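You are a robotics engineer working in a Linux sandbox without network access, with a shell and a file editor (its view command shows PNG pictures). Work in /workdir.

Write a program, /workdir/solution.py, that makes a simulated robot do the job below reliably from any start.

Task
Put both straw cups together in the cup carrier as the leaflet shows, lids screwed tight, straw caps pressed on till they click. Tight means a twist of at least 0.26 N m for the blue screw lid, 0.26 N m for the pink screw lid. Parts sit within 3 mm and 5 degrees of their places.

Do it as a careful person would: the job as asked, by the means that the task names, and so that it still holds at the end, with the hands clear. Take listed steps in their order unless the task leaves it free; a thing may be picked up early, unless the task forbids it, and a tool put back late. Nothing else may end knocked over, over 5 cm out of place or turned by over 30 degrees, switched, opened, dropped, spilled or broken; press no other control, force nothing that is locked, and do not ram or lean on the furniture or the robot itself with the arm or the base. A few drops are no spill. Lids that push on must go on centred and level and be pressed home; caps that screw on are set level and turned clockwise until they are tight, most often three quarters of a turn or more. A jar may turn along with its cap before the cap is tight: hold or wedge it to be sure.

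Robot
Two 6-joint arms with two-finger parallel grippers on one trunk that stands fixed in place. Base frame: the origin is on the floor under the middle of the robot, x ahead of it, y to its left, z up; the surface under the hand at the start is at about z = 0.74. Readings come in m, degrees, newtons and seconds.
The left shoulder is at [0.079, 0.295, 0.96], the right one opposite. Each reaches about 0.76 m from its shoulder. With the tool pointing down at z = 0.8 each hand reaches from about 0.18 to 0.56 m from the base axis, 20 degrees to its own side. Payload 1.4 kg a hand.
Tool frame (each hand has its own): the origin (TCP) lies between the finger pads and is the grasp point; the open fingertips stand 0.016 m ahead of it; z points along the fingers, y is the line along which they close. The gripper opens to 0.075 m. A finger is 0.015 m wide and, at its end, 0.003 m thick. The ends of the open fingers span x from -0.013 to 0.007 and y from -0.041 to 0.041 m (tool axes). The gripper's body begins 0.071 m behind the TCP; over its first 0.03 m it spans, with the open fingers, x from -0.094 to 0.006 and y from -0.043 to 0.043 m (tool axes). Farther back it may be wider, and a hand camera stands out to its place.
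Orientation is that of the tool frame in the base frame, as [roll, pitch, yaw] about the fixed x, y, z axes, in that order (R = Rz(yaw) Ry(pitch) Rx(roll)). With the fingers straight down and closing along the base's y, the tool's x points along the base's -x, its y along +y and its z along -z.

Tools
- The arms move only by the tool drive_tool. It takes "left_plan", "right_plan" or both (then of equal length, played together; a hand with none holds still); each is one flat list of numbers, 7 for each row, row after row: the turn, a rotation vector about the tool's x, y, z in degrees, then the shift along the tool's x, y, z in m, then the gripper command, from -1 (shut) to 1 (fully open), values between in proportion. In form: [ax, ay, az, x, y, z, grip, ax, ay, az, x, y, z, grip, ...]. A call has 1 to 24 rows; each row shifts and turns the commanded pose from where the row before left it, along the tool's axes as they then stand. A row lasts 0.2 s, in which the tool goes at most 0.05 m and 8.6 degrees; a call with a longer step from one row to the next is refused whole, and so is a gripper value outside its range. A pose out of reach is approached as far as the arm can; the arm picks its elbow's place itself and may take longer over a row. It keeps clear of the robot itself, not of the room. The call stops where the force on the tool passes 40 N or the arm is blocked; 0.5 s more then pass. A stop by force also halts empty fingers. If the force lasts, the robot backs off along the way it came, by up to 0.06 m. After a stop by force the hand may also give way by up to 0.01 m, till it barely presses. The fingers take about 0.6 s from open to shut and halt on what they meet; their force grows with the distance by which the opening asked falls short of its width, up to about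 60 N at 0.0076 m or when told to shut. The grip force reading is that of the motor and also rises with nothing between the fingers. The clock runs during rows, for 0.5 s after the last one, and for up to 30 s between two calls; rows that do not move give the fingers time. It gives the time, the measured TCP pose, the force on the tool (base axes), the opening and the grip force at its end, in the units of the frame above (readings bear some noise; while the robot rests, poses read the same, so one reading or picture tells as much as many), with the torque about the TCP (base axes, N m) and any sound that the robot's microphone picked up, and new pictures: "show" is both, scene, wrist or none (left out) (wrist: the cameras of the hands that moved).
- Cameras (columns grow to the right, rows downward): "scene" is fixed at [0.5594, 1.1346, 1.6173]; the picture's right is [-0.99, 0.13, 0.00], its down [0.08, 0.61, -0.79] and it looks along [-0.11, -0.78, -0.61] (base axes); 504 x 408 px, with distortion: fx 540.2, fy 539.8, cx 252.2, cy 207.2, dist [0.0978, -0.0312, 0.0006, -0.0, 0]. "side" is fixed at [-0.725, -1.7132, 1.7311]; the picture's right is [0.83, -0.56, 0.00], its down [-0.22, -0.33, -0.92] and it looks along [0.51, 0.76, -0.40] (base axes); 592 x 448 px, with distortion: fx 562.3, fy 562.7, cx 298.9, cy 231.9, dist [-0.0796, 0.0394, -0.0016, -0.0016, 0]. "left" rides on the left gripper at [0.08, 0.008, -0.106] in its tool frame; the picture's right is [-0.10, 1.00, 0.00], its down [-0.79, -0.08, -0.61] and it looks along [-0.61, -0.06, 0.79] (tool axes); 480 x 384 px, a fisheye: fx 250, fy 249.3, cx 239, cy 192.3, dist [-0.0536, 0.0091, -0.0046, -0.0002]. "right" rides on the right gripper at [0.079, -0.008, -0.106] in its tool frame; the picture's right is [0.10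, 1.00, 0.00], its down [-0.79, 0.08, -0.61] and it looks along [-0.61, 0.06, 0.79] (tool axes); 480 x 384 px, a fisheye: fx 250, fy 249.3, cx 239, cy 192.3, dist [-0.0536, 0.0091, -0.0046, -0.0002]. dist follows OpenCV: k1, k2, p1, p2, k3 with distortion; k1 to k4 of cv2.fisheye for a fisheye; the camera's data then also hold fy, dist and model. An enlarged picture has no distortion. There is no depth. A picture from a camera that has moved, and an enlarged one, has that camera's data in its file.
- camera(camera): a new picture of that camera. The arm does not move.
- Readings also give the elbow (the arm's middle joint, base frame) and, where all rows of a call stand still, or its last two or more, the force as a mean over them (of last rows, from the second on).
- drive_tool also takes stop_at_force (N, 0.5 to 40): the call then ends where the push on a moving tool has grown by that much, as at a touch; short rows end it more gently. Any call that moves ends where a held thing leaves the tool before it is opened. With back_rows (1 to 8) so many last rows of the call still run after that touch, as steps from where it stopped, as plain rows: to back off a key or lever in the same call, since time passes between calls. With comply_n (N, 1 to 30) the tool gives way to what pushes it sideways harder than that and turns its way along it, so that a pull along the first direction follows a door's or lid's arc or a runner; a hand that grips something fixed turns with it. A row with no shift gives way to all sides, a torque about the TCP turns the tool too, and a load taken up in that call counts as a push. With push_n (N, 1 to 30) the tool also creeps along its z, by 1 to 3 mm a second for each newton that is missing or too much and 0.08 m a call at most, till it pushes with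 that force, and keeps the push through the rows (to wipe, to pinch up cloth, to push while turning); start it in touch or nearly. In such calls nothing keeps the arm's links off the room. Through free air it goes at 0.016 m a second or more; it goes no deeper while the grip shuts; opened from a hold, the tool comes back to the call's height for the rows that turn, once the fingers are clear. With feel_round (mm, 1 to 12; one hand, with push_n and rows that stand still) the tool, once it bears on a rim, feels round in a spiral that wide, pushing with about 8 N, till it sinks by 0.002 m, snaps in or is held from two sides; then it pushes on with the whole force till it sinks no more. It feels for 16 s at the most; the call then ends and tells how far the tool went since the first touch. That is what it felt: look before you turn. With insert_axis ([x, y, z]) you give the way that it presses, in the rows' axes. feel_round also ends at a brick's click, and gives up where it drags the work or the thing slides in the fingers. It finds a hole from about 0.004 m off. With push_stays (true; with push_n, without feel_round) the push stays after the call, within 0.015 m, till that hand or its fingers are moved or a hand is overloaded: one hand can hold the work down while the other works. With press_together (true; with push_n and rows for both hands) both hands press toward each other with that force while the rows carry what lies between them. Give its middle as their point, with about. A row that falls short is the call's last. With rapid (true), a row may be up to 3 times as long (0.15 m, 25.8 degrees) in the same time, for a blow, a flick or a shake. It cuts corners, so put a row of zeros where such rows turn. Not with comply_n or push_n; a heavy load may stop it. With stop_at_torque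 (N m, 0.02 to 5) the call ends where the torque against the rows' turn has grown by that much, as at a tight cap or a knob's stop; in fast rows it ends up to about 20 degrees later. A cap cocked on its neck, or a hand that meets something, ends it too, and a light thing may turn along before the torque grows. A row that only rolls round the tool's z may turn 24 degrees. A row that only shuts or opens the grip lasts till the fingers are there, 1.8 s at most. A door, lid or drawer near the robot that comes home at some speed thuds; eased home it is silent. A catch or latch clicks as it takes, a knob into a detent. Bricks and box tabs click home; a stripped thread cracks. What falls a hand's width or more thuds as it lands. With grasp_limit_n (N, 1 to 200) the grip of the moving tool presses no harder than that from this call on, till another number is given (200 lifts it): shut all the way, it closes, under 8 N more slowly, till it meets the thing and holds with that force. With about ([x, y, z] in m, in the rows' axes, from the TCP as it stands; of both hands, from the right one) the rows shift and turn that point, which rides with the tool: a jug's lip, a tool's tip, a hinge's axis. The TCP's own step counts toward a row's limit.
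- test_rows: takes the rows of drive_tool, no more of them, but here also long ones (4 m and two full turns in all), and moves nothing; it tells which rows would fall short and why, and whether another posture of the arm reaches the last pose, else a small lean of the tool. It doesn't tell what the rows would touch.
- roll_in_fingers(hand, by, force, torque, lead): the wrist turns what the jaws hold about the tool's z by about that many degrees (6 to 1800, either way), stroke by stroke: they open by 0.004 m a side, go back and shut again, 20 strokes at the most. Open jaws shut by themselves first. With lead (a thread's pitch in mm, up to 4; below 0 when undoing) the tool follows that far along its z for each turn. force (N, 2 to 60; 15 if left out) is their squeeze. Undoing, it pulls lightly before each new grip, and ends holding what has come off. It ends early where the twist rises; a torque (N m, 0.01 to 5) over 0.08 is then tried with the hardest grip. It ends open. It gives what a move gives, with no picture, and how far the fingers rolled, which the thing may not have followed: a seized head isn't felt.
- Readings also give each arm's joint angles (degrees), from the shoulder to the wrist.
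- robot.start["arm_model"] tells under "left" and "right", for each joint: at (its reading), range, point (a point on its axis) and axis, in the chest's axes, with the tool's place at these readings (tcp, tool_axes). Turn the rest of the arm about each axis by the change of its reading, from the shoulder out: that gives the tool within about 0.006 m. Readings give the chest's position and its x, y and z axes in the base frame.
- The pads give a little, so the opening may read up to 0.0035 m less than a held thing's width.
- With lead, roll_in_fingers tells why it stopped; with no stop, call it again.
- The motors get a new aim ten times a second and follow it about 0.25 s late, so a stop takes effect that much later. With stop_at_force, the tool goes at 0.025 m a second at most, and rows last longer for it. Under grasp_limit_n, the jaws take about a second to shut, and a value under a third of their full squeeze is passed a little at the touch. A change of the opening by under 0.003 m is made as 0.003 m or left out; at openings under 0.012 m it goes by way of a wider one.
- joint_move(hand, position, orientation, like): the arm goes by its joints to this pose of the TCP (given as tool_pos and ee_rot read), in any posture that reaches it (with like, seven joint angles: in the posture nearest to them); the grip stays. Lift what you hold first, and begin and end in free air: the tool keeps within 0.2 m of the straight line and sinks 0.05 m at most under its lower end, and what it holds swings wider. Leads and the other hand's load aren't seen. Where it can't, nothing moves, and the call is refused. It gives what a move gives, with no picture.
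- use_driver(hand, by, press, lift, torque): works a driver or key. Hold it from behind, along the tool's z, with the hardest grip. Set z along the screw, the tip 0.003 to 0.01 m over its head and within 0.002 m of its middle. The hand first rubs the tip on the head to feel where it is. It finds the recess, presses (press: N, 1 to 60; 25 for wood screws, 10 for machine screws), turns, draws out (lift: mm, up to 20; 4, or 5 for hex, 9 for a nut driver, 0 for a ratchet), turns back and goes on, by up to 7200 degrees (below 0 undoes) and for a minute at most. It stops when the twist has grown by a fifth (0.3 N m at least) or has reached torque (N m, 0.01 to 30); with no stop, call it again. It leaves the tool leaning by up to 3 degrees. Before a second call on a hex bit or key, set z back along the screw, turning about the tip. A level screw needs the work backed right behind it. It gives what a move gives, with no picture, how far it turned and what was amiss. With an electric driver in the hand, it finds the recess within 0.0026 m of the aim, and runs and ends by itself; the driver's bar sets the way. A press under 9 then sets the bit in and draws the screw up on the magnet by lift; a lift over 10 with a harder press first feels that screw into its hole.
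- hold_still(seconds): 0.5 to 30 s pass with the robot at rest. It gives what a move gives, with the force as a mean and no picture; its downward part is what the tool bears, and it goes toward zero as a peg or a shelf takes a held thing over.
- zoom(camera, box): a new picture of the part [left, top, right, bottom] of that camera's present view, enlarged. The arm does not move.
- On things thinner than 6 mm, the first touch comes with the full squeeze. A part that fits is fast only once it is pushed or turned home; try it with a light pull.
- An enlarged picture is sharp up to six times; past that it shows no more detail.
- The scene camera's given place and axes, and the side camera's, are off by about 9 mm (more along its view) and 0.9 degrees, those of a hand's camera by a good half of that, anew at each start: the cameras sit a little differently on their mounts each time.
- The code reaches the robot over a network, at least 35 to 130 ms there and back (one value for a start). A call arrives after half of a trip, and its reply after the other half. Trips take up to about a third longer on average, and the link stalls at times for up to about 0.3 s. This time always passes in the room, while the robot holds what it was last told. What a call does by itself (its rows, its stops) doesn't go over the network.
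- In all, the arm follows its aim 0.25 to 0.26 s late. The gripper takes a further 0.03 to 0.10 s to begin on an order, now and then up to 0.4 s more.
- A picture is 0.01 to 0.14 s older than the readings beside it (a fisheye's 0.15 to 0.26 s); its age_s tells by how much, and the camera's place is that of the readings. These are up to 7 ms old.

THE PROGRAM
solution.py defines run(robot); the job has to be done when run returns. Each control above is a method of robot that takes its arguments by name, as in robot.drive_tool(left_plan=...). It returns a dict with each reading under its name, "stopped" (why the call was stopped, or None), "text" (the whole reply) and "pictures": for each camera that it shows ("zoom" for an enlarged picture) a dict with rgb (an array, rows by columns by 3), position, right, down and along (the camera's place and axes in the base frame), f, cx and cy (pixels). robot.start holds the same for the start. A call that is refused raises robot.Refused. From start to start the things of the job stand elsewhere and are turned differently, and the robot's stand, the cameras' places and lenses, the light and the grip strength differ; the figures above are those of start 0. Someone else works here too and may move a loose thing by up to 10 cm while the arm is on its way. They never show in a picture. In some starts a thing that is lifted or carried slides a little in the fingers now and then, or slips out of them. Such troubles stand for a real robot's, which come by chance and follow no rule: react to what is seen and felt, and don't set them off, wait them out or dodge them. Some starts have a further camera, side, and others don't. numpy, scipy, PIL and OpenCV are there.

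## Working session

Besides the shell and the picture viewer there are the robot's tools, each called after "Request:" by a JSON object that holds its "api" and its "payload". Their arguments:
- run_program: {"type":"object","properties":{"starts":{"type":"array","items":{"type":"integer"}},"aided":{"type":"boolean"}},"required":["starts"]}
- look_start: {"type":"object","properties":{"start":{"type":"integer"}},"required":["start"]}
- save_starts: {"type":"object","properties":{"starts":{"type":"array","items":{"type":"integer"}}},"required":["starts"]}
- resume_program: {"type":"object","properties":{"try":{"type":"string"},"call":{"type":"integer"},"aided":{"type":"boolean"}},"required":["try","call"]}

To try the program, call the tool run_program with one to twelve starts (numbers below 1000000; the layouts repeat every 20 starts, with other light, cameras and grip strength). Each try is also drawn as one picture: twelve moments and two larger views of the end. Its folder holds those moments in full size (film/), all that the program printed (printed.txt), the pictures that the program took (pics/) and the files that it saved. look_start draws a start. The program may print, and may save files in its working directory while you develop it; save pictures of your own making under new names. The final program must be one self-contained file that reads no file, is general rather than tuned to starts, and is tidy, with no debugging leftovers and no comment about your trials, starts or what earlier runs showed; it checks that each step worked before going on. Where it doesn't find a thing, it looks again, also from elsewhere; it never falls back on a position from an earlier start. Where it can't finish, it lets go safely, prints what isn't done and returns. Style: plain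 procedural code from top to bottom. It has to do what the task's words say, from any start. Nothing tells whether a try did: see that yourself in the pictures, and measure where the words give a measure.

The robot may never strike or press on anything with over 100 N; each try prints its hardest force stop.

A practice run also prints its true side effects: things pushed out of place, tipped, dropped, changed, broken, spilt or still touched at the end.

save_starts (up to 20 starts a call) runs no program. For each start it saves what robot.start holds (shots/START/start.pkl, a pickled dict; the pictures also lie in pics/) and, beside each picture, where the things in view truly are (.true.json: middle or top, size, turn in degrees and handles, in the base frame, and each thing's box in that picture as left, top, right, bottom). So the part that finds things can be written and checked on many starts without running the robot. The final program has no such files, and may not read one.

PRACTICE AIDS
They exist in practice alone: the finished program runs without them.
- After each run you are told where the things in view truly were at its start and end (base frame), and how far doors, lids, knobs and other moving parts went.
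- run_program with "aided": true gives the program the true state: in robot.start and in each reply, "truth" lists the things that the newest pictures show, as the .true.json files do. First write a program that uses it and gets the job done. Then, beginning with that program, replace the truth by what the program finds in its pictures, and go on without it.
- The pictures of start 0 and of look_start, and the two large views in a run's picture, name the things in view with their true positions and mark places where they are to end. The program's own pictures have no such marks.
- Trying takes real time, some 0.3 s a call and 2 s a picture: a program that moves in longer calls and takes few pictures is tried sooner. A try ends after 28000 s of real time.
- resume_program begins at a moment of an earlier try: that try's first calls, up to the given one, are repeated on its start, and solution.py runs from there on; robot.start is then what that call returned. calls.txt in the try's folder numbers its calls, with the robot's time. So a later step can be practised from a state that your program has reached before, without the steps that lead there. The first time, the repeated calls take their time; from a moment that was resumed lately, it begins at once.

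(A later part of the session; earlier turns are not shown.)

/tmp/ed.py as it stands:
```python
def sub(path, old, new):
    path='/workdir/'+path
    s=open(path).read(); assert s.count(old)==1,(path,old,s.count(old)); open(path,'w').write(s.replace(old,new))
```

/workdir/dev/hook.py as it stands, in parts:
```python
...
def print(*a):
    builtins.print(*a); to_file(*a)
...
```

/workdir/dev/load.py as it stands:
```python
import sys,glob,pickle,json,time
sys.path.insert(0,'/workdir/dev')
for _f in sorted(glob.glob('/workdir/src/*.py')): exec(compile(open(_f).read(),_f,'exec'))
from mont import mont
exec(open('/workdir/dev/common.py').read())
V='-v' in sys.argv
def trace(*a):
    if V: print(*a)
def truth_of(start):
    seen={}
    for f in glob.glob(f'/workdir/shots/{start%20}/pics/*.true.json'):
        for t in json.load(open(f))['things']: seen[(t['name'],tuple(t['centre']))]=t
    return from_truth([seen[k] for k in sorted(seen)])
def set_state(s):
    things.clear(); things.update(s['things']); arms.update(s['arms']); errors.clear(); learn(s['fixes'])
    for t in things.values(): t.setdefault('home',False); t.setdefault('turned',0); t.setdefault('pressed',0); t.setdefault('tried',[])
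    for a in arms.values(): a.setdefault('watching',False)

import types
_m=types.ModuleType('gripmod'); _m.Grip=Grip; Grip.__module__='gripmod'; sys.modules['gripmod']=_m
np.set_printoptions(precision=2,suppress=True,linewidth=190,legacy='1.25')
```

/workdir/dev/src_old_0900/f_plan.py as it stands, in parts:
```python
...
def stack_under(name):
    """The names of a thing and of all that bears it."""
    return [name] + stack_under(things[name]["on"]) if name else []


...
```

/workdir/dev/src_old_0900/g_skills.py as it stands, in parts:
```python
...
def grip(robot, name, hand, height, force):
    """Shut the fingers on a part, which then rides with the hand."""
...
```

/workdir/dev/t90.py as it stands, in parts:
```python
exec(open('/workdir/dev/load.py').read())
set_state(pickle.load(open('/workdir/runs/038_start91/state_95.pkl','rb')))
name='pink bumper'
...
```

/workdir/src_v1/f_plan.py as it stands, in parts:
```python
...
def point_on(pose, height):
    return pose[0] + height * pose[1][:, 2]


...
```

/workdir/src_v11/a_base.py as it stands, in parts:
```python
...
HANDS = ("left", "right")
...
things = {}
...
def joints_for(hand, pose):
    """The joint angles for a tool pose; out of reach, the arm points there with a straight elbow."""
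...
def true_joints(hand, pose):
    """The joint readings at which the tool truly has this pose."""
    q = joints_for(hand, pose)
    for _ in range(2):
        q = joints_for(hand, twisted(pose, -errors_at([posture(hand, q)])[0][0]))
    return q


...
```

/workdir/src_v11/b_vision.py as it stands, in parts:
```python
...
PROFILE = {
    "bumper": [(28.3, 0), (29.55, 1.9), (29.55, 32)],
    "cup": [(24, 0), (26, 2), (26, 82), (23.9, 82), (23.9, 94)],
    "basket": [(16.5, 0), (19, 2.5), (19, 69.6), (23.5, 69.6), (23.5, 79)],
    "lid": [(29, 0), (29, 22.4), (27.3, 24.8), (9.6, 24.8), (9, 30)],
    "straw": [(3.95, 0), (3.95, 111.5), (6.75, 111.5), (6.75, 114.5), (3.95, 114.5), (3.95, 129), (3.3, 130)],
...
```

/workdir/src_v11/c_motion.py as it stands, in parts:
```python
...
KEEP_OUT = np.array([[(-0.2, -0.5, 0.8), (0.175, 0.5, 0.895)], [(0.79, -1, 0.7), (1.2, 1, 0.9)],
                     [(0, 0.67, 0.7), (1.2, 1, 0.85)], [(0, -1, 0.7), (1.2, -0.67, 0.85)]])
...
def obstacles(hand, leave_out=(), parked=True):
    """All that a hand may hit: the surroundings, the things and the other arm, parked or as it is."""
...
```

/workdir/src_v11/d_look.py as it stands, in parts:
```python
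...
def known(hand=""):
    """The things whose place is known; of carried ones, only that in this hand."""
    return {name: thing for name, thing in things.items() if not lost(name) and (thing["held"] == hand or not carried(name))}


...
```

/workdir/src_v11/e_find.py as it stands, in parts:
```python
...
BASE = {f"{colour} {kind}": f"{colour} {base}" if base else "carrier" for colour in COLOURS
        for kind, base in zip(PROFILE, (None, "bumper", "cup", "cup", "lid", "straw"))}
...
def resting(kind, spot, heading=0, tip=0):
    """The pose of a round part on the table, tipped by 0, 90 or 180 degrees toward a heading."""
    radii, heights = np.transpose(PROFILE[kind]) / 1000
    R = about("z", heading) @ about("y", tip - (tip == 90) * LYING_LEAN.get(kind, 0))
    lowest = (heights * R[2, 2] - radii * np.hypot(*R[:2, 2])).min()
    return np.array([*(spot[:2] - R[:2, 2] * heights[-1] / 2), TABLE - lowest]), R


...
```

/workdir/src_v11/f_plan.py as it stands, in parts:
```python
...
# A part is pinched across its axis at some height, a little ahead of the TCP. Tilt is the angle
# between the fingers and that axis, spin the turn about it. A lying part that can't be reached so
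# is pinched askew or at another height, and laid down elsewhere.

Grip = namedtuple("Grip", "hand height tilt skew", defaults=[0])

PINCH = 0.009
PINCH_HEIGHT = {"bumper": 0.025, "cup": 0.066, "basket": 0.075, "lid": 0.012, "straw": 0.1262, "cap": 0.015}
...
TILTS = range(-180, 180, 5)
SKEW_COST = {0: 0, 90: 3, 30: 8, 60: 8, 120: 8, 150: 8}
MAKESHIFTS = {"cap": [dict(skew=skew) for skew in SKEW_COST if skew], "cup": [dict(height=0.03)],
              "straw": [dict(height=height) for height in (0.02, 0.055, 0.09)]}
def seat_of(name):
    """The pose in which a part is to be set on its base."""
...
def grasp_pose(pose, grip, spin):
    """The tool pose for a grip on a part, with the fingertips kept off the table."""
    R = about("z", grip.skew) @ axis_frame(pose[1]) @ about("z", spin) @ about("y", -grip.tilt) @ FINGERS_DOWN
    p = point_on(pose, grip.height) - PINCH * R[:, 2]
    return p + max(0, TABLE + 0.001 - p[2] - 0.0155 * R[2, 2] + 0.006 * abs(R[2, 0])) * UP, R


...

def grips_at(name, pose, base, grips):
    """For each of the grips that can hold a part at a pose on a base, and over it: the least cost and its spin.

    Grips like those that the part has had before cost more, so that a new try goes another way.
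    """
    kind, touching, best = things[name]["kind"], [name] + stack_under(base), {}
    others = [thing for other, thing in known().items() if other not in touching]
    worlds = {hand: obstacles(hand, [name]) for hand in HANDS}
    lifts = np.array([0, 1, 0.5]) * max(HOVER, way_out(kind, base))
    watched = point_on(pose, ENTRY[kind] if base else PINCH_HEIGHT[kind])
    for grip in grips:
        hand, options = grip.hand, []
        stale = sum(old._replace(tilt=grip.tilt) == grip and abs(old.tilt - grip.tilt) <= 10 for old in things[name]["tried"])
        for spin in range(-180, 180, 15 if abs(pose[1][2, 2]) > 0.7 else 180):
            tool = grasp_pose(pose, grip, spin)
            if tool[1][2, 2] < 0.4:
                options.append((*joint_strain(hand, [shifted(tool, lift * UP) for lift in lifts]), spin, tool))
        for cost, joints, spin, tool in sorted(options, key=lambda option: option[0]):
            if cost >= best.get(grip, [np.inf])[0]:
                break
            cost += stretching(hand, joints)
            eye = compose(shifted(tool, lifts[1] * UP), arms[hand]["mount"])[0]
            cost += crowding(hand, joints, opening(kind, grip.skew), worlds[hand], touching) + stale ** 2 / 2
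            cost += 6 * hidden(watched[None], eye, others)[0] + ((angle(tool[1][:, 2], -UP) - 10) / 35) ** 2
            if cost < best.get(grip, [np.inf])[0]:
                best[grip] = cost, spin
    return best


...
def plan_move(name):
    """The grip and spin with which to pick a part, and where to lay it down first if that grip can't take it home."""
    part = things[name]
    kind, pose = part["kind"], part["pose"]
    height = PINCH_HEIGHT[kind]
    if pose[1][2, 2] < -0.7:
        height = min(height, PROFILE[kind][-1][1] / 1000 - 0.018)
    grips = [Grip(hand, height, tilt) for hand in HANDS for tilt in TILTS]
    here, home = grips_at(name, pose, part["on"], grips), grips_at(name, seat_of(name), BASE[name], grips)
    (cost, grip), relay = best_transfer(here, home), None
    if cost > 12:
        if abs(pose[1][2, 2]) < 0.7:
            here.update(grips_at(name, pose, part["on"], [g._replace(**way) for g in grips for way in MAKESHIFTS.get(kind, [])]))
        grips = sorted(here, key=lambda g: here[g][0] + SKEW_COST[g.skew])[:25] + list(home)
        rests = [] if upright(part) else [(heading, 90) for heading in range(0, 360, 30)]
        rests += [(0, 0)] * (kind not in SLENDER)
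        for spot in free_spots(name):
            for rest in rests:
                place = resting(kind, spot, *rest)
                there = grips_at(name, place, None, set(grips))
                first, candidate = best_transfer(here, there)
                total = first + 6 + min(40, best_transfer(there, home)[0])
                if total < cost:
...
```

```bash
cd /workdir; export OMP_NUM_THREADS=1 OPENBLAS_NUM_THREADS=1; sed -n '/^PROFILE/,/^def /p' src/b_vision.py src/a_base.py | head -80; grep -n "def resting" -A16 src/*.py; cat > dev/t91.py <<'EOF'
exec(open('/workdir/dev/load.py').read())
set_state(pickle.load(open('/workdir/runs/038_start91/state_95.pkl','rb')))
KEEP_OUT[1,0,0]=1.1
for n in list(things):
    if not n.startswith('pink') and n!='carrier' and n!='stand': things[n]['pose']=(np.array([0.4,2,0.74]),np.eye(3))
import copy
base=copy.deepcopy(things)
for kind,rests in (('bumper',[(0,0)]),('cup',[(0,0),(0,90),(90,90)]),('basket',[(0,0)]),('lid',[(0,0)]),('cap',[(h,90) for h in (0,30,60,90,120,150,180)]),('straw',[(0,0),(0,90),(90,90)])):
  name='pink '+kind
  for rest in rests:
    for n in things: things[n]['pose']=(np.array([0.4,2,0.74]),np.eye(3))
    out=None
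    for r in np.arange(0.80,0.4,-0.005):
        pose=resting(kind,np.array([0.06+r,-0.3]),*rest); things[name]['pose']=pose; things[name]['tried']=[]
        grips=[Grip('right',PINCH_HEIGHT[kind],t) for t in TILTS]
        if rest[1]: grips+=[g._replace(**w) for g in grips for w in MAKESHIFTS.get(kind,[])]
        ways=grips_at(name,pose,None,grips)
        if ways: out=(round(r,3),min(ways.items(),key=lambda w:w[1][0])); break
    print(kind,rest,out)
# layouts
for s in range(20):
    seen={}
    for f in glob.glob(f'/workdir/shots/{s}/pics/*.true.json'):
        for t in json.load(open(f))['things']: seen[(t['name'],tuple(t['centre']))]=t
    print(s,[(k[0].replace('pink ','p').replace('blue ','b'),round(r,2)) for k in seen for r in [min(np.hypot(k[1][0]-0.06,k[1][1]-0.3*sg) for sg in (1,-1))] if r>0.62 and any(w in k[0] for w in ('bumper','cup','basket','lid','straw'))])
EOF
python3 dev/t91.py
```

```text
PROFILE = {
    "bumper": [(28.3, 0), (29.55, 1.9), (29.55, 32)],
    "cup": [(24, 0), (26, 2), (26, 82), (23.9, 82), (23.9, 94)],
    "basket": [(16.5, 0), (19, 2.5), (19, 69.6), (23.5, 69.6), (23.5, 79)],
    "lid": [(29, 0), (29, 22.4), (27.3, 24.8), (9.6, 24.8), (9, 30)],
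    "straw": [(3.95, 0), (3.95, 111.5), (6.75, 111.5), (6.75, 114.5), (3.95, 114.5), (3.95, 129), (3.3, 130)],
    "cap": [(9, 0), (9, 19), (5.1, 24)],
}
BORE = {"bumper": 26.6, "cup": 20.45, "basket": 17, "lid": 6.2, "straw": 2.65, "cap": 4.2}
# Where a cup's stripes and a basket's rows of slots begin and end, and where the basket's wall is whole.
STRIPES = (47.9, 52.4, 56.9, 61.4, 65.9, 70.4)
SLOTS = (7.7, 22.7, 27.7, 42.7, 47.7, 62.7)
UNSLOTTED = (3.7, 5.4, 24.5, 25.9, 44.5, 45.9, 64.8, 66.3, 67.8)
CARRIER = (100, 49, 16.6)
POCKET = (52, 3, 30.5)
LABEL = (24, -44.7, -31.4)
STAND = (60, 30, 40)
LEAFLET = (210, 300, 30)
LEAFLET_DISC = (64, 137.5, 52, 21)
EXTENT = {"bumper": 0.034, "cup": 0.054, "basket": 0.046, "lid": 0.033, "straw": 0.066, "cap": 0.016,
          "carrier": 0.113, "stand": 0.075, "leaflet": 0.37}
SLENDER = ("straw", "cap")
CHANNEL = {"blue": 0, "pink": 1, "white": 2, "wood": 3}

# A finger, as (x, y beyond half the opening, z) in the tool frame.
FINGER_EDGE = [(7.3, 7.3, -14.4), (7.6, 1.85, 13.6), (5.8, 0.2, 15.4), (-5.5, 0.0, 14.6), (-33.1, 0.9, -17.3)]
FINGER_BASE = [(4, 4, -56), (7, 25, -45), (7, 31, -66), (6, 7, -70), (-60, 5, -62), (-60, 31, -66)]
CAMERA_AT = np.array([0.0795, 0.0078, -0.1055])
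FAINT_GRAIN = 0.0004
SLOT_GRAIN = 0.0009
SWELL = 0.00015

edge_cache = {}


def ring(radius, height, middle=(0, 0)):
src/e_find.py:19:def resting(kind, spot, heading=0, tip=0):
src/e_find.py-20-    """The pose of a round part on the table, tipped by 0, 90 or 180 degrees toward a heading."""
src/e_find.py-21-    radii, heights = np.transpose(PROFILE[kind]) / 1000
src/e_find.py-22-    R = about("z", heading) @ about("y", tip - (tip == 90) * LYING_LEAN.get(kind, 0))
src/e_find.py-23-    lowest = (heights * R[2, 2] - radii * np.hypot(*R[:2, 2])).min()
src/e_find.py-24-    return np.array([*(spot[:2] - R[:2, 2] * heights[-1] / 2), TABLE - lowest]), R
src/e_find.py-25-
src/e_find.py-26-
src/e_find.py-27-def colour_map(picture, colour):
src/e_find.py-28-    tone = tones(picture["image"])[..., CHANNEL[colour]]
src/e_find.py-29-    return picture["free"] * (cv2.morphologyEx(tone, cv2.MORPH_TOPHAT, np.ones((13, 13))) if colour == "white" else tone)
src/e_find.py-30-
src/e_find.py-31-
src/e_find.py-32-def patches(view, colour, height):
src/e_find.py-33-    """The patches of a colour as they would lie at a height: middle, area and heading of each."""
src/e_find.py-34-    picture, camera = view["pictures"][0], compose(view["tool"], view["mount"])
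src/e_find.py-35-    if colour not in picture:
bumper (0, 0) (0.685, (Grip(hand='right', height=0.025, tilt=50, skew=0), (9.564363984129876, 0)))
cup (0, 0) (0.745, (Grip(hand='right', height=0.066, tilt=70, skew=0), (24.494412482258426, 0)))
cup (0, 90) (0.72, (Grip(hand='right', height=0.03, tilt=145, skew=0), (19.991460652153403, 0)))
cup (90, 90) (0.515, (Grip(hand='right', height=0.03, tilt=95, skew=0), (9.272156963213048, 0)))
basket (0, 0) (0.745, (Grip(hand='right', height=0.075, tilt=70, skew=0), (17.024507338800305, 0)))
lid (0, 0) (0.67, (Grip(hand='right', height=0.012, tilt=45, skew=0), (13.678923178736559, 0)))
cap (0, 90) (0.665, (Grip(hand='right', height=0.015, tilt=135, skew=0), (10.747774769249617, 0)))
cap (30, 90) (0.665, (Grip(hand='right', height=0.015, tilt=-45, skew=150), (10.180076480407543, -180)))
cap (60, 90) (0.665, (Grip(hand='right', height=0.015, tilt=-45, skew=120), (8.79521658001903, -180)))
cap (90, 90) (0.67, (Grip(hand='right', height=0.015, tilt=-45, skew=90), (14.36820745457488, -180)))
cap (120, 90) (0.67, (Grip(hand='right', height=0.015, tilt=-45, skew=60), (11.568116102539333, -180)))
cap (150, 90) (0.67, (Grip(hand='right', height=0.015, tilt=-45, skew=30), (9.909523320074923, -180)))
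cap (180, 90) (0.67, (Grip(hand='right', height=0.015, tilt=-45, skew=0), (9.370509985091465, -180)))
straw (0, 0) (0.77, (Grip(hand='right', height=0.1262, tilt=90, skew=0), (13.083168487578469, 0)))
straw (0, 90) (0.72, (Grip(hand='right', height=0.02, tilt=135, skew=0), (16.058394034709853, 0)))
straw (90, 90) (0.52, (Grip(hand='right', height=0.1262, tilt=115, skew=0), (10.353918603576833, 0)))
0 []
1 []
2 []
3 [('bcup', 0.65)]
4 []
5 [('pstraw cap', 0.66)]
6 []
7 []
8 []
9 []
10 [('bcup', 0.63), ('pscrew lid', 0.64)]
11 [('bbumper', 0.65), ('bcup', 0.64), ('bstraw', 0.67), ('pbumper', 0.62), ('pstraw', 0.63)]
12 []
13 [('bcup', 0.65), ('bstraw', 0.66), ('pstraw', 0.63), ('straw stand', 0.65)]
14 []
15 [('fruit basket', 0.64), ('fruit basket', 0.68), ('pscrew lid', 0.62)]
16 []
17 [('pscrew lid', 0.63)]
18 []
19 []
```

```bash
cd /workdir; sed -n '200,260p' src/a_base.py; cat src/e_find.py | sed -n '150,460p'
```

```text
    fixes = [fix for series in own for fix in series[:6] + series[6:][-34:]]
    known = block_diag(*[fix["information"] for fix in fixes])
    gain = np.linalg.inv(np.eye(len(known)) + known @ covariance(fixes, fixes))
    errors.update(fixes=fixes, weights=gain @ np.concatenate([fix["evidence"] for fix in fixes]), certainty=gain @ known)


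def errors_at(postures):
    """The expected twists from the read poses to the true ones, and their covariance."""
    prior = covariance(postures, postures)
    if not errors:
        return np.zeros((len(postures), 6)), prior
    link = covariance(postures, errors["fixes"])
    return (link @ errors["weights"]).reshape(-1, 6), prior - link @ errors["certainty"] @ link.T


def true_pose(hand, q=None):
    q = arms[hand]["q"] if q is None else q
    return twisted(tool_at(hand, q), errors_at([posture(hand, q)])[0][0])


def true_joints(hand, pose):
    """The joint readings at which the tool truly has this pose."""
    q = joints_for(hand, pose)
    for _ in range(2):
        q = joints_for(hand, twisted(pose, -errors_at([posture(hand, q)])[0][0]))
    return q


def overreach(hand, q):
    """By how many degrees the elbow has to be straighter than is good: near its full reach, an arm strays from its readings."""
    return 0 if q[2] > SAFE_ELBOW + 20 else max(0, SAFE_ELBOW - true_joints(hand, tool_at(hand, q))[2])


def in_sight(view, thing):
    """A measure of how well a view shows a thing."""
    camera, picture = compose(view["tool"], view["mount"]), view["pictures"][0]
    points = edges_of(thing, camera[0])[0][::4]
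    u, v = np.clip(pixels(picture, camera, points), 0, np.array(picture["free"].shape[::-1]) - 1).astype(int).T
    clear = picture["free"][v, u] & ~hidden(points, camera[0], known().values())
    return clear.sum() / max(1, len(clear)) / np.linalg.norm(middle(thing) - camera[0])


def merit(item):
    """How well an item fits; those on the neighbouring tables count for less."""
    return item["fitting"].sum() / (item["shown"].sum() + 40) - 4 * max(0, abs(item["pose"][0][1]) - 0.57)


def anchor(views):
    """Find the carrier with each hand, which ties both to one map. Returns whether that worked."""
    best = []
    for hand in HANDS:
        found = [item for view in views if view["hand"] == hand for item in search([view], "carrier")]
        best.append(max(found, key=merit, default=None))
        if best[-1] is None or merit(best[-1]) < 0.45:
            return False
    things["carrier"].update(pose=best[0]["pose"], lost=False, doubt=freedom(best[0], 0.1, 0.1))
    for item in best:
        view = item["views"][0]
        tool = compose(things["carrier"]["pose"], compose(inverse(item["pose"]), view["tool"]))
        doubt = made_ready([view])
        view["tool"] = tool
        learn(fixes_from([view], doubt, fit([view], doubt, [dict(things["carrier"])], 5)))
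    return True


def refit(views, widest):
    """Fit all known things and the views together, and learn the arms' errors anew from that."""
    made_ready(views)
    for view in views:
        view["expected"] = view["read"]
    postures, present = [view["posture"] for view in views], known().values()
    items = [dict(thing, doubt=freedom(thing, 40, 10)) for thing in present]
    doubt = covariance(postures, postures)
    information = np.linalg.inv(fit(views, doubt, items, widest))
    information[:len(doubt), :len(doubt)] -= np.linalg.inv(doubt + 1e-12 * np.eye(len(doubt)))
    blocks = [information[i:i + 6, i:i + 6] for i in range(0, len(information), 6)]
    errors.clear()
    learn([dict(view["posture"], information=block, evidence=block @ twist_between(view["read"], view["tool"]))
           for view, block in zip(views, blocks)])
    for thing, item, block in zip(present, items, blocks[len(views):]):
        thing.update(pose=item["pose"], doubt=np.linalg.inv(block) + freedom(thing, 1, 0.5))


def adopt(item):
    name = item["name"]
    put(name, item["pose"])
    things[name].update(on=item["on"], lost=False, home=False, sought=False, pivot=0, doubt=freedom(item, 3, 5))
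    jostled(name)


def identify(views, names):
    """Put into the map those of some lost things that the views show, the surest first."""
    for item in sorted([item for name in names for item in search(views, name)], key=merit, reverse=True):
        trace("   cand", item["name"], item["on"], item["pose"][0], item["pose"][1][:, 2], round(merit(item), 2), item["shown"])
        if things[item["name"]]["lost"] and merit(item) > 0.4 and not overlaps(item):
            adopt(item)


def share_baskets():
    """The baskets are alike, so each cup gets the one that stands more among the parts of its colour."""
    names = [f"{colour} basket" for colour in COLOURS]
    blue, pink = (np.mean([thing["pose"][0] for thing in things.values() if thing["colour"] == colour], axis=0) for colour in COLOURS)
    things.update(zip(names, sorted((things[name] for name in names), key=lambda basket: basket["pose"][0][:2] @ (pink - blue)[:2])))


def survey(robot):
    """Look over the table with both hands and make the map."""
    for name, (kind, colour) in WANTED.items():
        things[name] = dict(kind=kind, colour=colour, pose=(np.array([0.45, 0, 0]), np.eye(3)), doubt=np.zeros((6, 6)),
                            on=None, held=None, lost=True, home=False, tried=[], turned=0, pressed=0)
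    views = [view_of(hand, [robot.start["pictures"][hand]]) for hand in HANDS]
    for offset, last in ((0, False), (-0.03, False), (0.02, True)):
        for x, y, z, tip, turn in SURVEY:
            goals = {hand: (np.array([x + offset, y * SIDE[hand], z + abs(offset)]),
                            about("z", turn * SIDE[hand]) @ about("y", -tip) @ FINGERS_DOWN) for hand in HANDS}
            move_freely(robot, {hand: dense([arms[hand]["q"], joints_for(hand, goals[hand])]) for hand in HANDS}, still=2)
            views += [take_view(robot, hand) for hand in HANDS]
        calibrated = [calibrate_camera(hand, [view["raw"][0] for view in views if view["hand"] == hand]) for hand in HANDS]
        if (all(calibrated) or last) and anchor(views):
            break
    else:
        raise Trouble("the carrier is nowhere to be seen")
    refit(views, 12)
    for kinds in (("leaflet", "stand", "cup", "bumper", "lid"), ("leaflet", "stand", *PROFILE)):
        identify(views, [name for name, thing in things.items() if thing["lost"] and thing["kind"] in kinds])
        refit(views, 7)
    share_baskets()


def outlooks(hand, spot, world):
    """Tool poses that give a close view of a spot: for each, what speaks against it, the pose and the camera's place."""
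    others = [thing for thing in known().values() if np.linalg.norm(middle(thing) - spot) > 0.01]
    load, out = load_spheres(hand), spot - arm_base(hand)
    for tip, turn, aside, distance in product(*OUTLOOKS):
        R = about("z", np.degrees(np.arctan2(out[1], out[0])) + turn) @ about("y", -tip) @ FINGERS_DOWN
        eye = spot - distance * R @ about("x", aside) @ about("y", -13)[:, 2]
        pose = eye - R @ arms[hand]["mount"][0], R
        cost, (q,) = joint_strain(hand, [pose])
        room = clearance(hand, q, WIDE_OPEN, world, load=load) if cost < np.inf and pose[0][2] > TABLE + 0.16 else 0
        if room > 0.025:
            cost += 40 * distance + 500 * max(0, 0.037 - room) + 6 * hidden(spot[None], eye, others)[0]
            yield cost + stretching(hand, [q]) + abs(aside) / 10 + abs(q - arms[hand]["q"]).max() / 60, pose, eye


def outlook(spot):
    """The hand and the tool pose that give the best close view of a spot."""
    hands = [hand for hand in HANDS if held_by(hand)] or HANDS
    options = [(cost, hand, pose) for hand in hands for cost, pose, _ in outlooks(hand, spot, obstacles(hand))]
    return min(options, key=lambda option: option[0], default=(0, None, None))[1:]


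def stand_by(robot, name):
    """Have the idle hand watch a held part over its seat from another side."""
    holder, seat, options = things[name]["held"], seat_of(name), []
    hand, spot = other_hand(holder), point_on(seat, PROFILE[things[name]["kind"]][-1][1] / 1000)
    world, drop = obstacles(hand, parked=False), np.r_[seat[0] - held_pose(name)[0], 0]
    world["arm"] = [np.vstack([spheres, spheres + drop]) + [0, 0, 0, 0.015] for spheres in world["arm"]]
    first_sight = unit(spot - compose(true_pose(holder), arms[holder]["mount"])[0])
    for cost, pose, eye in outlooks(hand, spot, world):
        cost += 12 * (unit(spot - eye) @ first_sight) ** 2 + ((angle(eye - spot, UP) - 58) / 12) ** 2
        options.append((cost + 10 * behind_spheres(spot[None], eye, world["arm"][0])[0], pose))
    if options:
        with suppress(Trouble):
            travel(robot, hand, min(options, key=lambda option: option[0])[1])
        arms[hand]["watching"] = True
    trace("stand by", hand, len(options), *[(round(min(o[0] for o in options), 1), round(np.linalg.norm(e - spot), 2), round(angle(e - spot, UP)), round(angle(spot - e, first_sight))) for e in [compose(true_pose(hand), arms[hand]["mount"])[0]] if options])


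def likeliest(view, name):
    """The fitted item that best explains what a view shows of a lost thing. All but caps are likelier to stand."""
    def weight(item):
        usual = item["on"] or (abs(item["pose"][1][2, 2]) < 0.7 if item["kind"] in SLENDER else upright(item))
        return (item["fitting"] - 0.45 * item["shown"]).sum() - (0 if usual else 0.12 * item["shown"].sum())

    return max((item for item in search([view], name, wider_guesses(view, name)) if merit(item) > 0.25), key=weight, default=None)


def find(robot, name):
    """Look for a thing, first where it was and then all over the table, until a close view shows it."""
    thing, visited = things[name], []
    spots = SEARCH_SPOTS + chance.uniform(-0.04, 0.04, 3) * [1, 1, 0]
    spots = sorted(spots, key=lambda spot: np.linalg.norm(spot - middle(thing)))
    if middle(thing)[2] > TABLE:
        spots.insert(0, middle(thing))
    while spots and len(visited) < 25:
        spot = spots.pop(0)
        visited.append(spot)
        hand, pose = outlook(spot)
        if hand:
            park(robot, other_hand(hand))
            travel(robot, hand, pose)
            thing["lost"] = True
            (view,), _ = observe(robot, [hand], [(spot, EXTENT[thing["kind"]] + 0.025)])
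            item = likeliest(view, name)
            trace("   cand", name, *([item["on"], item["pose"][0], item["pose"][1][:, 2], round(merit(item), 2), item["shown"]] if item else []))
            if item and merit(item) > (0.5 if thing["kind"] == "basket" else 0.4):
                adopt(item)
            elif item and cdist([middle(item)], visited).min() > 0.03:
                spots.insert(0, middle(item))
        if not thing["lost"]:
            if np.linalg.norm(middle(thing) - spot) < 0.02:
                return
            spots.insert(0, middle(thing))
    raise Trouble(f"the {name} is nowhere to be seen")
```

```bash
cd /workdir; cat dev/common.py; cat dev/mock.py; nproc; grep -n "def known\|def upright\|def stack_under\|def middle\|^BASE\|def overlaps\|def put\|def lost\|def carried" -A7 src/*.py | cut -d: -f2- | cut -c1-170 | sed 's/^src[^ ]*py-[0-9]*-//' | head -90
```

```text
np.set_printoptions(precision=2,suppress=True,linewidth=170,legacy='1.25')
def init_arms(r):
    errors.clear();things.clear()
    for h in HANDS:
        q=joints_read(r,h)
        arms[h]=dict(q=q,aim=q+SAG,lag=np.zeros(6),travel=np.zeros(6),mount=nominal_mount(h),balance=np.ones(3,np.float32),gap=.075,grip=1.,watching=False)
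def from_truth(truth):
    out={}
    for t in truth:
        n=t['name']; kind=n.split()[-1]; c=np.array(t['centre'])
        if kind not in (*PROFILE,'carrier','stand','leaflet'): continue
        col=n.split()[0] if n[:4] in COLOURS else 'wood' if kind=='stand' else 'white'
        R=about('z',t['yaw']); p=np.array([c[0],c[1],t['foot_top_z'][0]])
        if kind=='cap' and t['tilt']>45: R=R@about('y',-90); p=c-R[:,2]*.012
        if kind=='leaflet': p=p+R@[0,-.0965,0]; R=R@about('x',60)
        if kind=='stand': R=R
        name=f'{col} {kind}' if col in COLOURS else kind
        if kind=='basket': name='pink basket' if 'blue basket' in out else 'blue basket'
        out[name]=dict(kind=kind,colour=col,pose=(p,R),on='stand' if kind=='straw' else None,held=None,lost=False,home=False,turned=0,pressed=0,tried=[])
        out[name]['doubt']=freedom(out[name],.5,.5)
    if 'stand' not in out:
        for t in out.values(): t['on']=None
    return out
def draw(pic,camera,items,sc=2):
    im=cv2.resize(pic['rgb'][:,:,::-1],None,fx=sc,fy=sc,interpolation=cv2.INTER_CUBIC)
    for o in items:
        W=edges_of(o,camera[0])[0]; ok=~hidden(W,camera[0],items)&((W-camera[0])@camera[1][:,2]>.02)
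        for u in pixels(pic,camera,W[ok]):
            if 0<=u[0]<pic['rgb'].shape[1]-1 and 0<=u[1]<pic['rgb'].shape[0]-1 and ('free' not in pic or pic['free'][int(u[1]+.5),int(u[0]+.5)]): cv2.circle(im,tuple(np.round(((u+.5)*sc-.5)*16).astype(int)),14,(0,255,255) if o.get('held') else (0,255,0),-1,cv2.LINE_AA,4)
    return im
exec(open('/workdir/dev/load.py').read())
s=int(sys.argv[1]); r=pickle.load(open(f'/workdir/shots/{s}/start.pkl','rb'))
d=pickle.load(open(glob.glob(f'/workdir/runs/01[567]_start{s+20}/survey.pkl')[0],'rb'))
T=from_truth(sorted(d['truth'],key=lambda t:-t['centre'][1]))
for k,v in truth_of(s).items(): T.setdefault(k,v)
rng=np.random.default_rng(0); FAIL=float(sys.argv[2]) if len(sys.argv)>2 and sys.argv[2][0]!='-' else 0
class R:
    class Refused(Exception): pass
    start=r; t=0; n=0; pics=0
    def __init__(s):
        s.q={h:joints_read(r,h) for h in HANDS}; s.cmd={h:tool_at(h,s.q[h]+SAG) for h in HANDS}; s.gap={h:.075 for h in HANDS}
    def drive_tool(s,**k):
        out=dict(stopped=None,text='')
        for h in HANDS:
            rows=np.reshape(k.get(h+'_plan',[]),(-1,7)); F=0
            for row in rows:
                assert np.linalg.norm(row[:3])<=8.6 and np.linalg.norm(row[3:6])<=.05 and len(rows)<=24
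                s.cmd[h]=compose(s.cmd[h],(row[3:6],rot(np.radians(row[:3])))); a=joints_for(h,s.cmd[h])-SAG
                s.q[h]=np.clip(s.q[h],a-FRICTION*1.1,a+FRICTION*1.1)
                s.gap[h]=(row[6]+1)/2*.075 if row[6]>-1 else WIDTH[CUR[0].split()[1]]-.001-.006*(tool_at(h,s.q[h])[0][2]<.825 and 'lid' in CUR[0] and things[CUR[0]]['on'] is not None)
                s.low=min(getattr(s,'low',(99,)),(round(s.q[h][2]),CUR[0]))
            if len(rows): s.t+=.2*len(rows)+.5
            p,Rm=tool_at(h,s.q[h]); tq=.55 if rng.random()<.12 else .05
            out.update({h+'_tool_pos':p,h+'_ee_rot':Rotation.from_matrix(Rm).as_euler('xyz',degrees=True),h+'_finger_gap':s.gap[h],h+'_finger_force':1.5,h+'_ft_force':[0,0,30],h+'_torque':[0,0,tq]})
        if 'cap' in CUR[0] and things[CUR[0]]['held'] and things[CUR[0]]['on']: out['heard']='snap'
        if things and rng.random()<FAIL: out['stopped']='mock stop'
        s.n+=1; return out
CUR=['blue bumper']; _as=persist
def persist(robot,name,step):
    was=CUR[0]; CUR[0]=name; ok=_as(robot,name,step); CUR[0]=was; print(name,ok,f'{robot.t:.0f}s',robot.n,robot.pics); return ok
def survey(robot):
    things.update(T)
    for t in T.values(): t.setdefault('pressed',0); t.setdefault('tried',[])
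    for t in T.values(): t.update(turned=0,home=False)
def look(robot,hand,*spots):
    robot.pics+=1+len(spots)
    for t in things.values():
        t['lost']=False
        if t['held']: t['pose']=compose(true_pose(hand),t['in_hand'])
    for n,t in known().items():
        if t['home'] and t['kind']=='basket': t['pose']=home_pose(n)
    return [n for n in things if rng.random()>=FAIL]
def find(robot,name): things[name]["lost"]=False
def trace(*a):
    if V or a[0][:5] in('CHAOS','plan') and '-x' in sys.argv: print('     ',*a)
_route=route
def route(hand,goal):
    try: return _route(hand,goal)
    except Trouble:
        if '-r' not in sys.argv: raise
        start,end,gap=joints_for(hand,true_pose(hand)),joints_for(hand,goal),arms[hand]['gap']; world=obstacles(hand,parked=False)
        print('ROUTE',hand,CUR,start.round(),end.round(),'other',arms[other_hand(hand)]['q'].round(),arms[other_hand(hand)]['watching'])
        for a,b in((0,0),(.08,.08),(.19,.19),(0,.13)):
            path=dense([start,raised(hand,start,a),raised(hand,end,b),end])
            out=[]
            for q in path[::2]:
                body,fing=arm_spheres(hand,q,gap); own=np.vstack([body,fing]); d=distances(own,world)
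                s=spacing(own,np.vstack(world['arm']))
                out.append(f"{1000*d.min():.0f}{world['names'][d.argmin()][:1]}{world['names'][d.argmin()][5:7]}/{1000*s.min():.0f}({s.argmin()})")
            print(a,b,' '.join(out))
        sys.exit()
_sb=stand_by
def stand_by(robot,name):
    if '-s' in sys.argv and 'cap' in name and not things[name]['on']: pickle.dump((things,arms,name),open(f'/tmp/sb_{sys.argv[1]}_{name[0]}.pkl','wb'))
    return _sb(robot,name)
if '-x' in sys.argv:
    DEV={}; truth=lambda *a:0; exec(open(sys.argv[sys.argv.index('-x')+1]).read())
robot_=R(); run(robot_); print('T',round(robot_.t),'elbow',robot_.low,'cpu',round(time.process_time()))
2
157:def middle(thing):
    kind = thing["kind"]
    return point_on(thing["pose"], PROFILE[kind][-1][1] / 2000 if kind in PROFILE else 0.008)



    """Which points have one of these things between them and the eye."""
    covered, sights, skin = np.zeros(len(points), bool), unit(points - eye), 0.0005
--
17:def upright(thing):
    return thing["pose"][1][2, 2] > 0.7



    """The covariance of a thing that may have slid by so many millimetres on what bears it."""
    kind = thing["kind"]
    lean = 0.8 if kind == "straw" and thing["on"] == "stand" else 0
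--
30:def stack_under(name):
    """The names of a thing and of all that bears it."""
    return [name] + stack_under(things[name]["on"]) if name else []


35:def lost(name):
    return any(things[other]["lost"] for other in stack_under(name))


39:def carried(name):
    return any(things[other]["held"] for other in stack_under(name))


43:def known(hand=""):
    """The things whose place is known; of carried ones, only that in this hand."""
 thing for name, thing in things.items() if not lost(name) and (thing["held"] == hand or not carried(name))}


48:def put(name, pose):
    """Give a thing a new pose; what it bears goes along."""
    change = compose(pose, inverse(things[name]["pose"]))

        change = pose[0] - things[name]["pose"][0], np.eye(3)

]:
            thing["pose"] = compose(change, thing["pose"])
--
5:BASE = {f"{colour} {kind}": f"{colour} {base}" if base else "carrier" for colour in COLOURS
        for kind, base in zip(PROFILE, (None, "bumper", "cup", "cup", "lid", "straw"))}
WORK_AREA = (np.array([0.18, -0.64]), np.array([0.85, 0.64]))
 3.7, "straw": 1.4}
LEAFLET_LEAN = 60
STRAW_HOLE = np.array([0.03, 0, 0.005])
 x, y, z, tip outward, turn.
SURVEY = [(0.34, 0.39, 0.975, 0, 0), (0.48, 0.37, 0.99, 15, 0), (0.47, 0.14, 0.99, 15, 0),
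--
118:def overlaps(item):
    """Whether an item on the table stands where a known thing does."""
    spot = np.r_[middle(item), 0.004][None]
 thing})).min() < 0 for name, thing in known().items())



    """Fit a thing wherever the views suggest it. Returns the fitted items that hold up."""
--
161:def put_aside(robot, name):
    """Leave a held part at any free place, standing if it can stand."""
    kind, spots = things[name]["kind"], free_spots(name)
    rests = [(heading, 90) for heading in range(0, 360, 30)]
    rests.insert(len(rests) * (kind == "straw"), (0, 0))
    set_down(robot, name, (resting(kind, spot, *rest) for rest in rests for spot in spots))
```

```bash
cd /workdir; grep -n "skew" src/*.py dev/hook.py | grep -v "def skew\|skew(" | cut -c1-190; cat /tmp/ed.py; cat dev/hook.py | head -70; python3 - <<'EOF'
import json,glob
for s in (11,5):
  seen={}
  for f in glob.glob(f'/workdir/shots/{s}/pics/*.true.json'):
    for t in json.load(open(f))['things']: seen[t['name'],tuple(t['centre'])]=t
  print([(k[0],k[1][:2],t['size']) for k,t in seen.items() if not any(w in k[0] for w in ('blue','pink','basket'))])
EOF
```

```text
src/f_plan.py:4:# is pinched askew or at another height, and laid down elsewhere.
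src/f_plan.py:6:Grip = namedtuple("Grip", "hand height tilt skew", defaults=[0])
src/f_plan.py:22:MAKESHIFTS = {"cap": [dict(skew=skew) for skew in SKEW_COST if skew], "cup": [dict(height=0.03)],
src/f_plan.py:70:    R = about("z", grip.skew) @ axis_frame(pose[1]) @ about("z", spin) @ about("y", -grip.tilt) @ FINGERS_DOWN
src/f_plan.py:75:def opening(kind, skew=0):
src/f_plan.py:76:    return min(WIDE_OPEN, WIDTH[kind] + (0.027 if skew else 0.018))
src/f_plan.py:121:            cost += crowding(hand, joints, opening(kind, grip.skew), worlds[hand], touching) + stale ** 2 / 2
src/f_plan.py:130:    return min([(here[grip][0] + there[grip][0] + SKEW_COST[grip.skew], grip) for grip in here if grip in there],
src/f_plan.py:162:        grips = sorted(here, key=lambda g: here[g][0] + SKEW_COST[g.skew])[:25] + list(home)
src/f_plan.py:173:            if relay and cost < 14 + here[grip][0] + SKEW_COST[grip.skew]:
src/g_skills.py:84:    arms[hand]["grip"] = 2 * opening(things[name]["kind"], grip.skew) / WIDE_OPEN - 1
src/g_skills.py:277:    ways = {} if grip.skew else grips_at(name, seat, BASE[name], [grip])
def sub(path, old, new):
    path='/workdir/'+path
    s=open(path).read(); assert s.count(old)==1,(path,old,s.count(old)); open(path,'w').write(s.replace(old,new))


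import pickle,time,re,os
np.set_printoptions(precision=2,suppress=True,linewidth=170,legacy='1.25')
DEV=dict(n=0,t=0,log=[],truth=[],t0=time.time(),limit=2400,troubles=0,most=20)
import sys,types
_m=types.ModuleType('gripmod'); _m.Grip=Grip; Grip.__module__='gripmod'; sys.modules['gripmod']=_m
def light_state():
    return dict(things=things,arms=arms,fixes=errors.get('fixes'),heard=heard,n=DEV['n'])
import builtins
def to_file(*a):
    with open('trace.txt','a') as f: builtins.print(*a,file=f)
def print(*a):
    builtins.print(*a); to_file(*a)
def trace(*a):
    to_file(f"[{DEV['n']} {DEV['t']:.0f}s]",*a)
    if a[0]=='STATE':
        pickle.dump(light_state(),open(f'state_{DEV["n"]}.pkl','wb'))
        if a[1] in BASE: truth(a[1])
    if a[0] in('align','entering','stroke'): truth(*(stack_under(BASE[a[1]])[:2][::-1]+[a[1]] if a[1] in BASE else [f'{c} {k}' for c in COLOURS for k in('lid','cup')]))
def load_state(path):
    s=pickle.load(open(path,'rb')); things.update(s['things']); arms.update(s['arms']); heard[:]=s['heard']; DEV['n']=s['n']
    errors.clear(); learn(s['fixes'])
    for t in things.values(): t.setdefault('turned',0); t.setdefault('home',False); t.setdefault('pressed',0); t.setdefault('tried',[])
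    for a in arms.values(): a.setdefault('watching',False)
def truth(*names):
    names=['basket' if 'basket' in n else n.replace(' lid',' screw lid').replace(' cap',' straw cap') for n in names]
    out=[f"{t['name']} {t['centre'][:2]} z{t['foot_top_z'][0]} yaw {t['yaw']:.0f} t{t['tilt']}" for n in names for t in DEV['truth'] if t['name'].endswith(n)]
    if out: to_file('        truth',' | '.join(out))
class Spy:
    def __init__(s,robot): s.r=robot; s.start=robot.start; s.Refused=robot.Refused
    def __getattr__(s,name):
        def call(**kw):
            if DEV['t']>DEV['limit'] or DEV['troubles']>DEV['most']: raise RuntimeError('dev limit')
            r=getattr(s.r,name)(**kw); DEV['n']+=1; DEV['t']=r.get('time_s',DEV['t'])
            if r.get('truth') and name=='camera': DEV['truth']=r['truth']
            extra=[l for l in r['text'].split('\n') if (not re.match(r'(time_s|left|right|chest|[\d.]+ times)',l) or 'reach' in l) and l.strip()]
            if extra and name not in('camera','zoom'): trace('   TEXT',' | '.join(extra)[:300])
            DEV['log'].append((DEV['n'],name,{k:v for k,v in r.items() if k not in('pictures','truth','text')},{h:arms[h]['aim'].copy() for h in arms}))
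            return r
        return call
_take_in,_fit=take_in,best_fit
def best_fit(*a):
    r=_fit(*a); DEV['views'],DEV['items']=r[:2]; return r
def take_in(views,final):
    pickle.dump((light_state(),views,DEV['truth']),open(f'view_{DEV["n"]:03d}.pkl','wb'))
    seen=_take_in(views,final)
    if seen is None: trace('  AMISS')
    m=[n for n,t in things.items() if t['lost']]
    for k,view in enumerate(DEV['views']):
        d=twist_between(view['expected'],view['tool'])
        trace('  look',view['hand'][0],'innov',np.r_[np.degrees(d[:3]),1000*d[3:]].round(1),' '.join(f"{i['name'].replace('blue ','b').replace('pink ','p')}:{i['shown'][k]}/{i['fitting'][k]/i['shown'][k]:.1f}" for i in DEV['items'] if len(i['shown'])>k and i['shown'][k]>=10),'LOST %s'%m if m else '')
    return seen
def guarded(f):
    def run(robot):
        robot=Spy(robot)
        try: f(robot)
        finally:
            pickle.dump(DEV['log'],open('log.pkl','wb')); trace('real',round(time.time()-DEV['t0']))
    return run
def go_on(robot,path,first):
    load_state(path); names=[f'{c} {k}' for k in PROFILE for c in COLOURS]
    for name in names[names.index(first[0]):names.index(first[-1])+1]:
        if 'bumper' in name or things[BASE[name]].get('home'): persist(robot,name,advance)
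        for other in names[:names.index(name)]:
            if not things[other]['home']: persist(robot,other,advance)
_recover=recover
def recover(robot,name):
    DEV['troubles']+=1; return _recover(robot,name)
def resumed(robot,paths,first):
[('cup carrier', (0.453, 0.005), [0.2, 0.098, 0.017])]
[('cup carrier', (0.452, -0.14), [0.2, 0.098, 0.017]), ('straw stand', (0.562, -0.208), [0.12, 0.06, 0.04])]
```

```bash
cd /workdir; export OMP_NUM_THREADS=1 OPENBLAS_NUM_THREADS=1; python3 - <<'EOF'
exec(open('/tmp/ed.py').read())
sub('src/f_plan.py','''# between the fingers and that axis, spin the turn about it. A lying part that can't be reached so
# is pinched askew or at another height, and laid down elsewhere.

Grip = namedtuple("Grip", "hand height tilt skew", defaults=[0])
''','''# between the fingers and that axis, spin the turn about it. A part that can't be reached so is
# pinched askew, at another height or short, with the very fingertips, and laid down elsewhere.

Grip = namedtuple("Grip", "hand height tilt skew short", defaults=[0, 0])
''')
sub('src/f_plan.py','''MAKESHIFTS = {"cap": [dict(skew=skew) for skew in SKEW_COST if skew], "cup": [dict(height=0.03)],
              "straw": [dict(height=height) for height in (0.02, 0.055, 0.09)]}
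''','''SHORT_COST = 12
IF_STANDING = {"bumper": [dict(height=0.018, short=0.017)], "lid": [dict(height=0.007, short=0.017)]}
IF_LYING = {"cap": [dict(skew=skew, short=short) for skew in SKEW_COST for short in (0, 0.006) if skew or short]
            + [dict(height=0.006, short=0.006)],
            "cup": [dict(height=0.03)], "straw": [dict(height=height) for height in (0.02, 0.055, 0.09)]}
''')
sub('src/f_plan.py','''    p = point_on(pose, grip.height) - PINCH * R[:, 2]
''','''    p = point_on(pose, grip.height) - (PINCH + grip.short) * R[:, 2]
''')
sub('src/f_plan.py','''def grips_at(name, pose, base, grips):
    """For each of the grips that can hold a part at a pose on a base, and over it: the least cost and its spin.

    Grips like those that the part has had before cost more, so that a new try goes another way.
    """
    kind, touching, best = things[name]["kind"], [name] + stack_under(base), {}
    others = [thing for other, thing in known().items() if other not in touching]
    worlds = {hand: obstacles(hand, [name]) for hand in HANDS}
''','''def grips_for(name):
    """The plain grips on a part as it rests now, and the makeshifts."""
    kind, axis = things[name]["kind"], things[name]["pose"][1][:, 2]
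    height = min(PINCH_HEIGHT[kind], PROFILE[kind][-1][1] / 1000 - 0.018) if axis[2] < -0.7 else PINCH_HEIGHT[kind]
    plain = [Grip(hand, height, tilt) for hand in HANDS for tilt in TILTS]
    ways = IF_STANDING if axis[2] > 0.7 else IF_LYING if axis[2] > -0.7 else {}
    return plain, [grip._replace(**way) for grip in plain for way in ways.get(kind, [])]


def awkwardness(grip):
    return SKEW_COST[grip.skew] + SHORT_COST * bool(grip.short)


def grips_at(name, pose, base, grips, without=()):
    """For each of the grips that can hold a part at a pose on a base, and over it: the least cost and its spin.

    Grips like those that the part has had before cost more, so that a new try goes another way.
    """
    kind, touching, best = things[name]["kind"], [name] + stack_under(base), {}
    others = [thing for other, thing in known().items() if other not in touching]
    worlds = {hand: obstacles(hand, [name, *without]) for hand in HANDS}
''')
sub('src/f_plan.py','there[grip][0] + SKEW_COST[grip.skew], grip)','there[grip][0] + awkwardness(grip), grip)')
sub('src/f_plan.py','''    height = PINCH_HEIGHT[kind]
    if pose[1][2, 2] < -0.7:
        height = min(height, PROFILE[kind][-1][1] / 1000 - 0.018)
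    grips = [Grip(hand, height, tilt) for hand in HANDS for tilt in TILTS]
    here, home = grips_at(name, pose, part["on"], grips), grips_at(name, seat_of(name), BASE[name], grips)
''','''    plain, makeshifts = grips_for(name)
    here, home = grips_at(name, pose, part["on"], plain), grips_at(name, seat_of(name), BASE[name], plain)
''')
sub('src/f_plan.py','''        if abs(pose[1][2, 2]) < 0.7:
            here.update(grips_at(name, pose, part["on"], [g._replace(**way) for g in grips for way in MAKESHIFTS.get(kind, [])]))
        grips = sorted(here, key=lambda g: here[g][0] + SKEW_COST[g.skew])[:25] + list(home)
''','''        here.update(grips_at(name, pose, part["on"], makeshifts))
        grips = sorted(here, key=lambda g: here[g][0] + awkwardness(g))[:25] + list(home)
''')
sub('src/f_plan.py','here[grip][0] + SKEW_COST[grip.skew]:','here[grip][0] + awkwardness(grip):')
sub('src/g_skills.py','ways = {} if grip.skew else','ways = {} if awkwardness(grip) else')
EOF
sed -i 's/MAKESHIFTS.get(kind,\[\])/IF_LYING.get(kind,[])/; s/        if rest\[1\]: grips+=.*/        grips=sum(grips_for(name),[]); grips=[g for g in grips if g.hand=="right"]/; /^# layouts/,$d' dev/t91.py; python3 dev/t91.py
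cat > dev/t92.py <<'EOF'
exec(open('/workdir/dev/load.py').read())
V=True
set_state(pickle.load(open('/workdir/runs/038_start91/state_95.pkl','rb')))
t=time.time(); g,s,r=plan_move('pink bumper'); print(time.time()-t)
tool=grasp_pose(things['pink bumper']['pose'],g,s); print(joints_for(g.hand,tool),true_joints(g.hand,tool))
EOF
python3 dev/t92.py
```

```text
bumper (0, 0) (0.715, (Grip(hand='right', height=0.018, tilt=55, skew=0, short=0.017), (15.737720638442381, 0)))
cup (0, 0) (0.745, (Grip(hand='right', height=0.066, tilt=70, skew=0, short=0), (24.494412482258426, 0)))
cup (0, 90) (0.72, (Grip(hand='right', height=0.03, tilt=145, skew=0, short=0), (19.991460652153403, 0)))
cup (90, 90) (0.515, (Grip(hand='right', height=0.03, tilt=95, skew=0, short=0), (9.272156963213048, 0)))
basket (0, 0) (0.745, (Grip(hand='right', height=0.075, tilt=70, skew=0, short=0), (17.024507338800305, 0)))
lid (0, 0) (0.7, (Grip(hand='right', height=0.007, tilt=50, skew=0, short=0.017), (16.074218753362462, 0)))
cap (0, 90) (0.695, (Grip(hand='right', height=0.006, tilt=140, skew=0, short=0.006), (16.52843291737245, 0)))
cap (30, 90) (0.69, (Grip(hand='right', height=0.015, tilt=-40, skew=150, short=0.006), (21.997494618745208, -180)))
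cap (60, 90) (0.69, (Grip(hand='right', height=0.015, tilt=-40, skew=120, short=0.006), (19.982858689020212, -180)))
cap (90, 90) (0.69, (Grip(hand='right', height=0.015, tilt=-40, skew=90, short=0.006), (17.746739979540486, -180)))
cap (120, 90) (0.69, (Grip(hand='right', height=0.015, tilt=-40, skew=60, short=0.006), (16.03749308517457, -180)))
cap (150, 90) (0.695, (Grip(hand='right', height=0.015, tilt=-40, skew=30, short=0.006), (21.607588291530163, -180)))
cap (180, 90) (0.695, (Grip(hand='right', height=0.015, tilt=-40, skew=0, short=0.006), (20.825560572251813, -180)))
straw (0, 0) (0.77, (Grip(hand='right', height=0.1262, tilt=90, skew=0, short=0), (13.083168487578469, 0)))
straw (0, 90) (0.72, (Grip(hand='right', height=0.02, tilt=135, skew=0, short=0), (16.058394034709853, 0)))
straw (90, 90) (0.52, (Grip(hand='right', height=0.1262, tilt=115, skew=0, short=0), (10.353918603576833, 0)))
plan pink bumper 42.0 Grip(hand='right', height=0.018, tilt=55, skew=0, short=0.017) 15 [0.32 0.18 0.74]
3.394505262374878
[-1.47 76.79 43.69  5.66 13.43  9.62] [-0.49 75.46 46.72  4.58 11.96  6.11]
```

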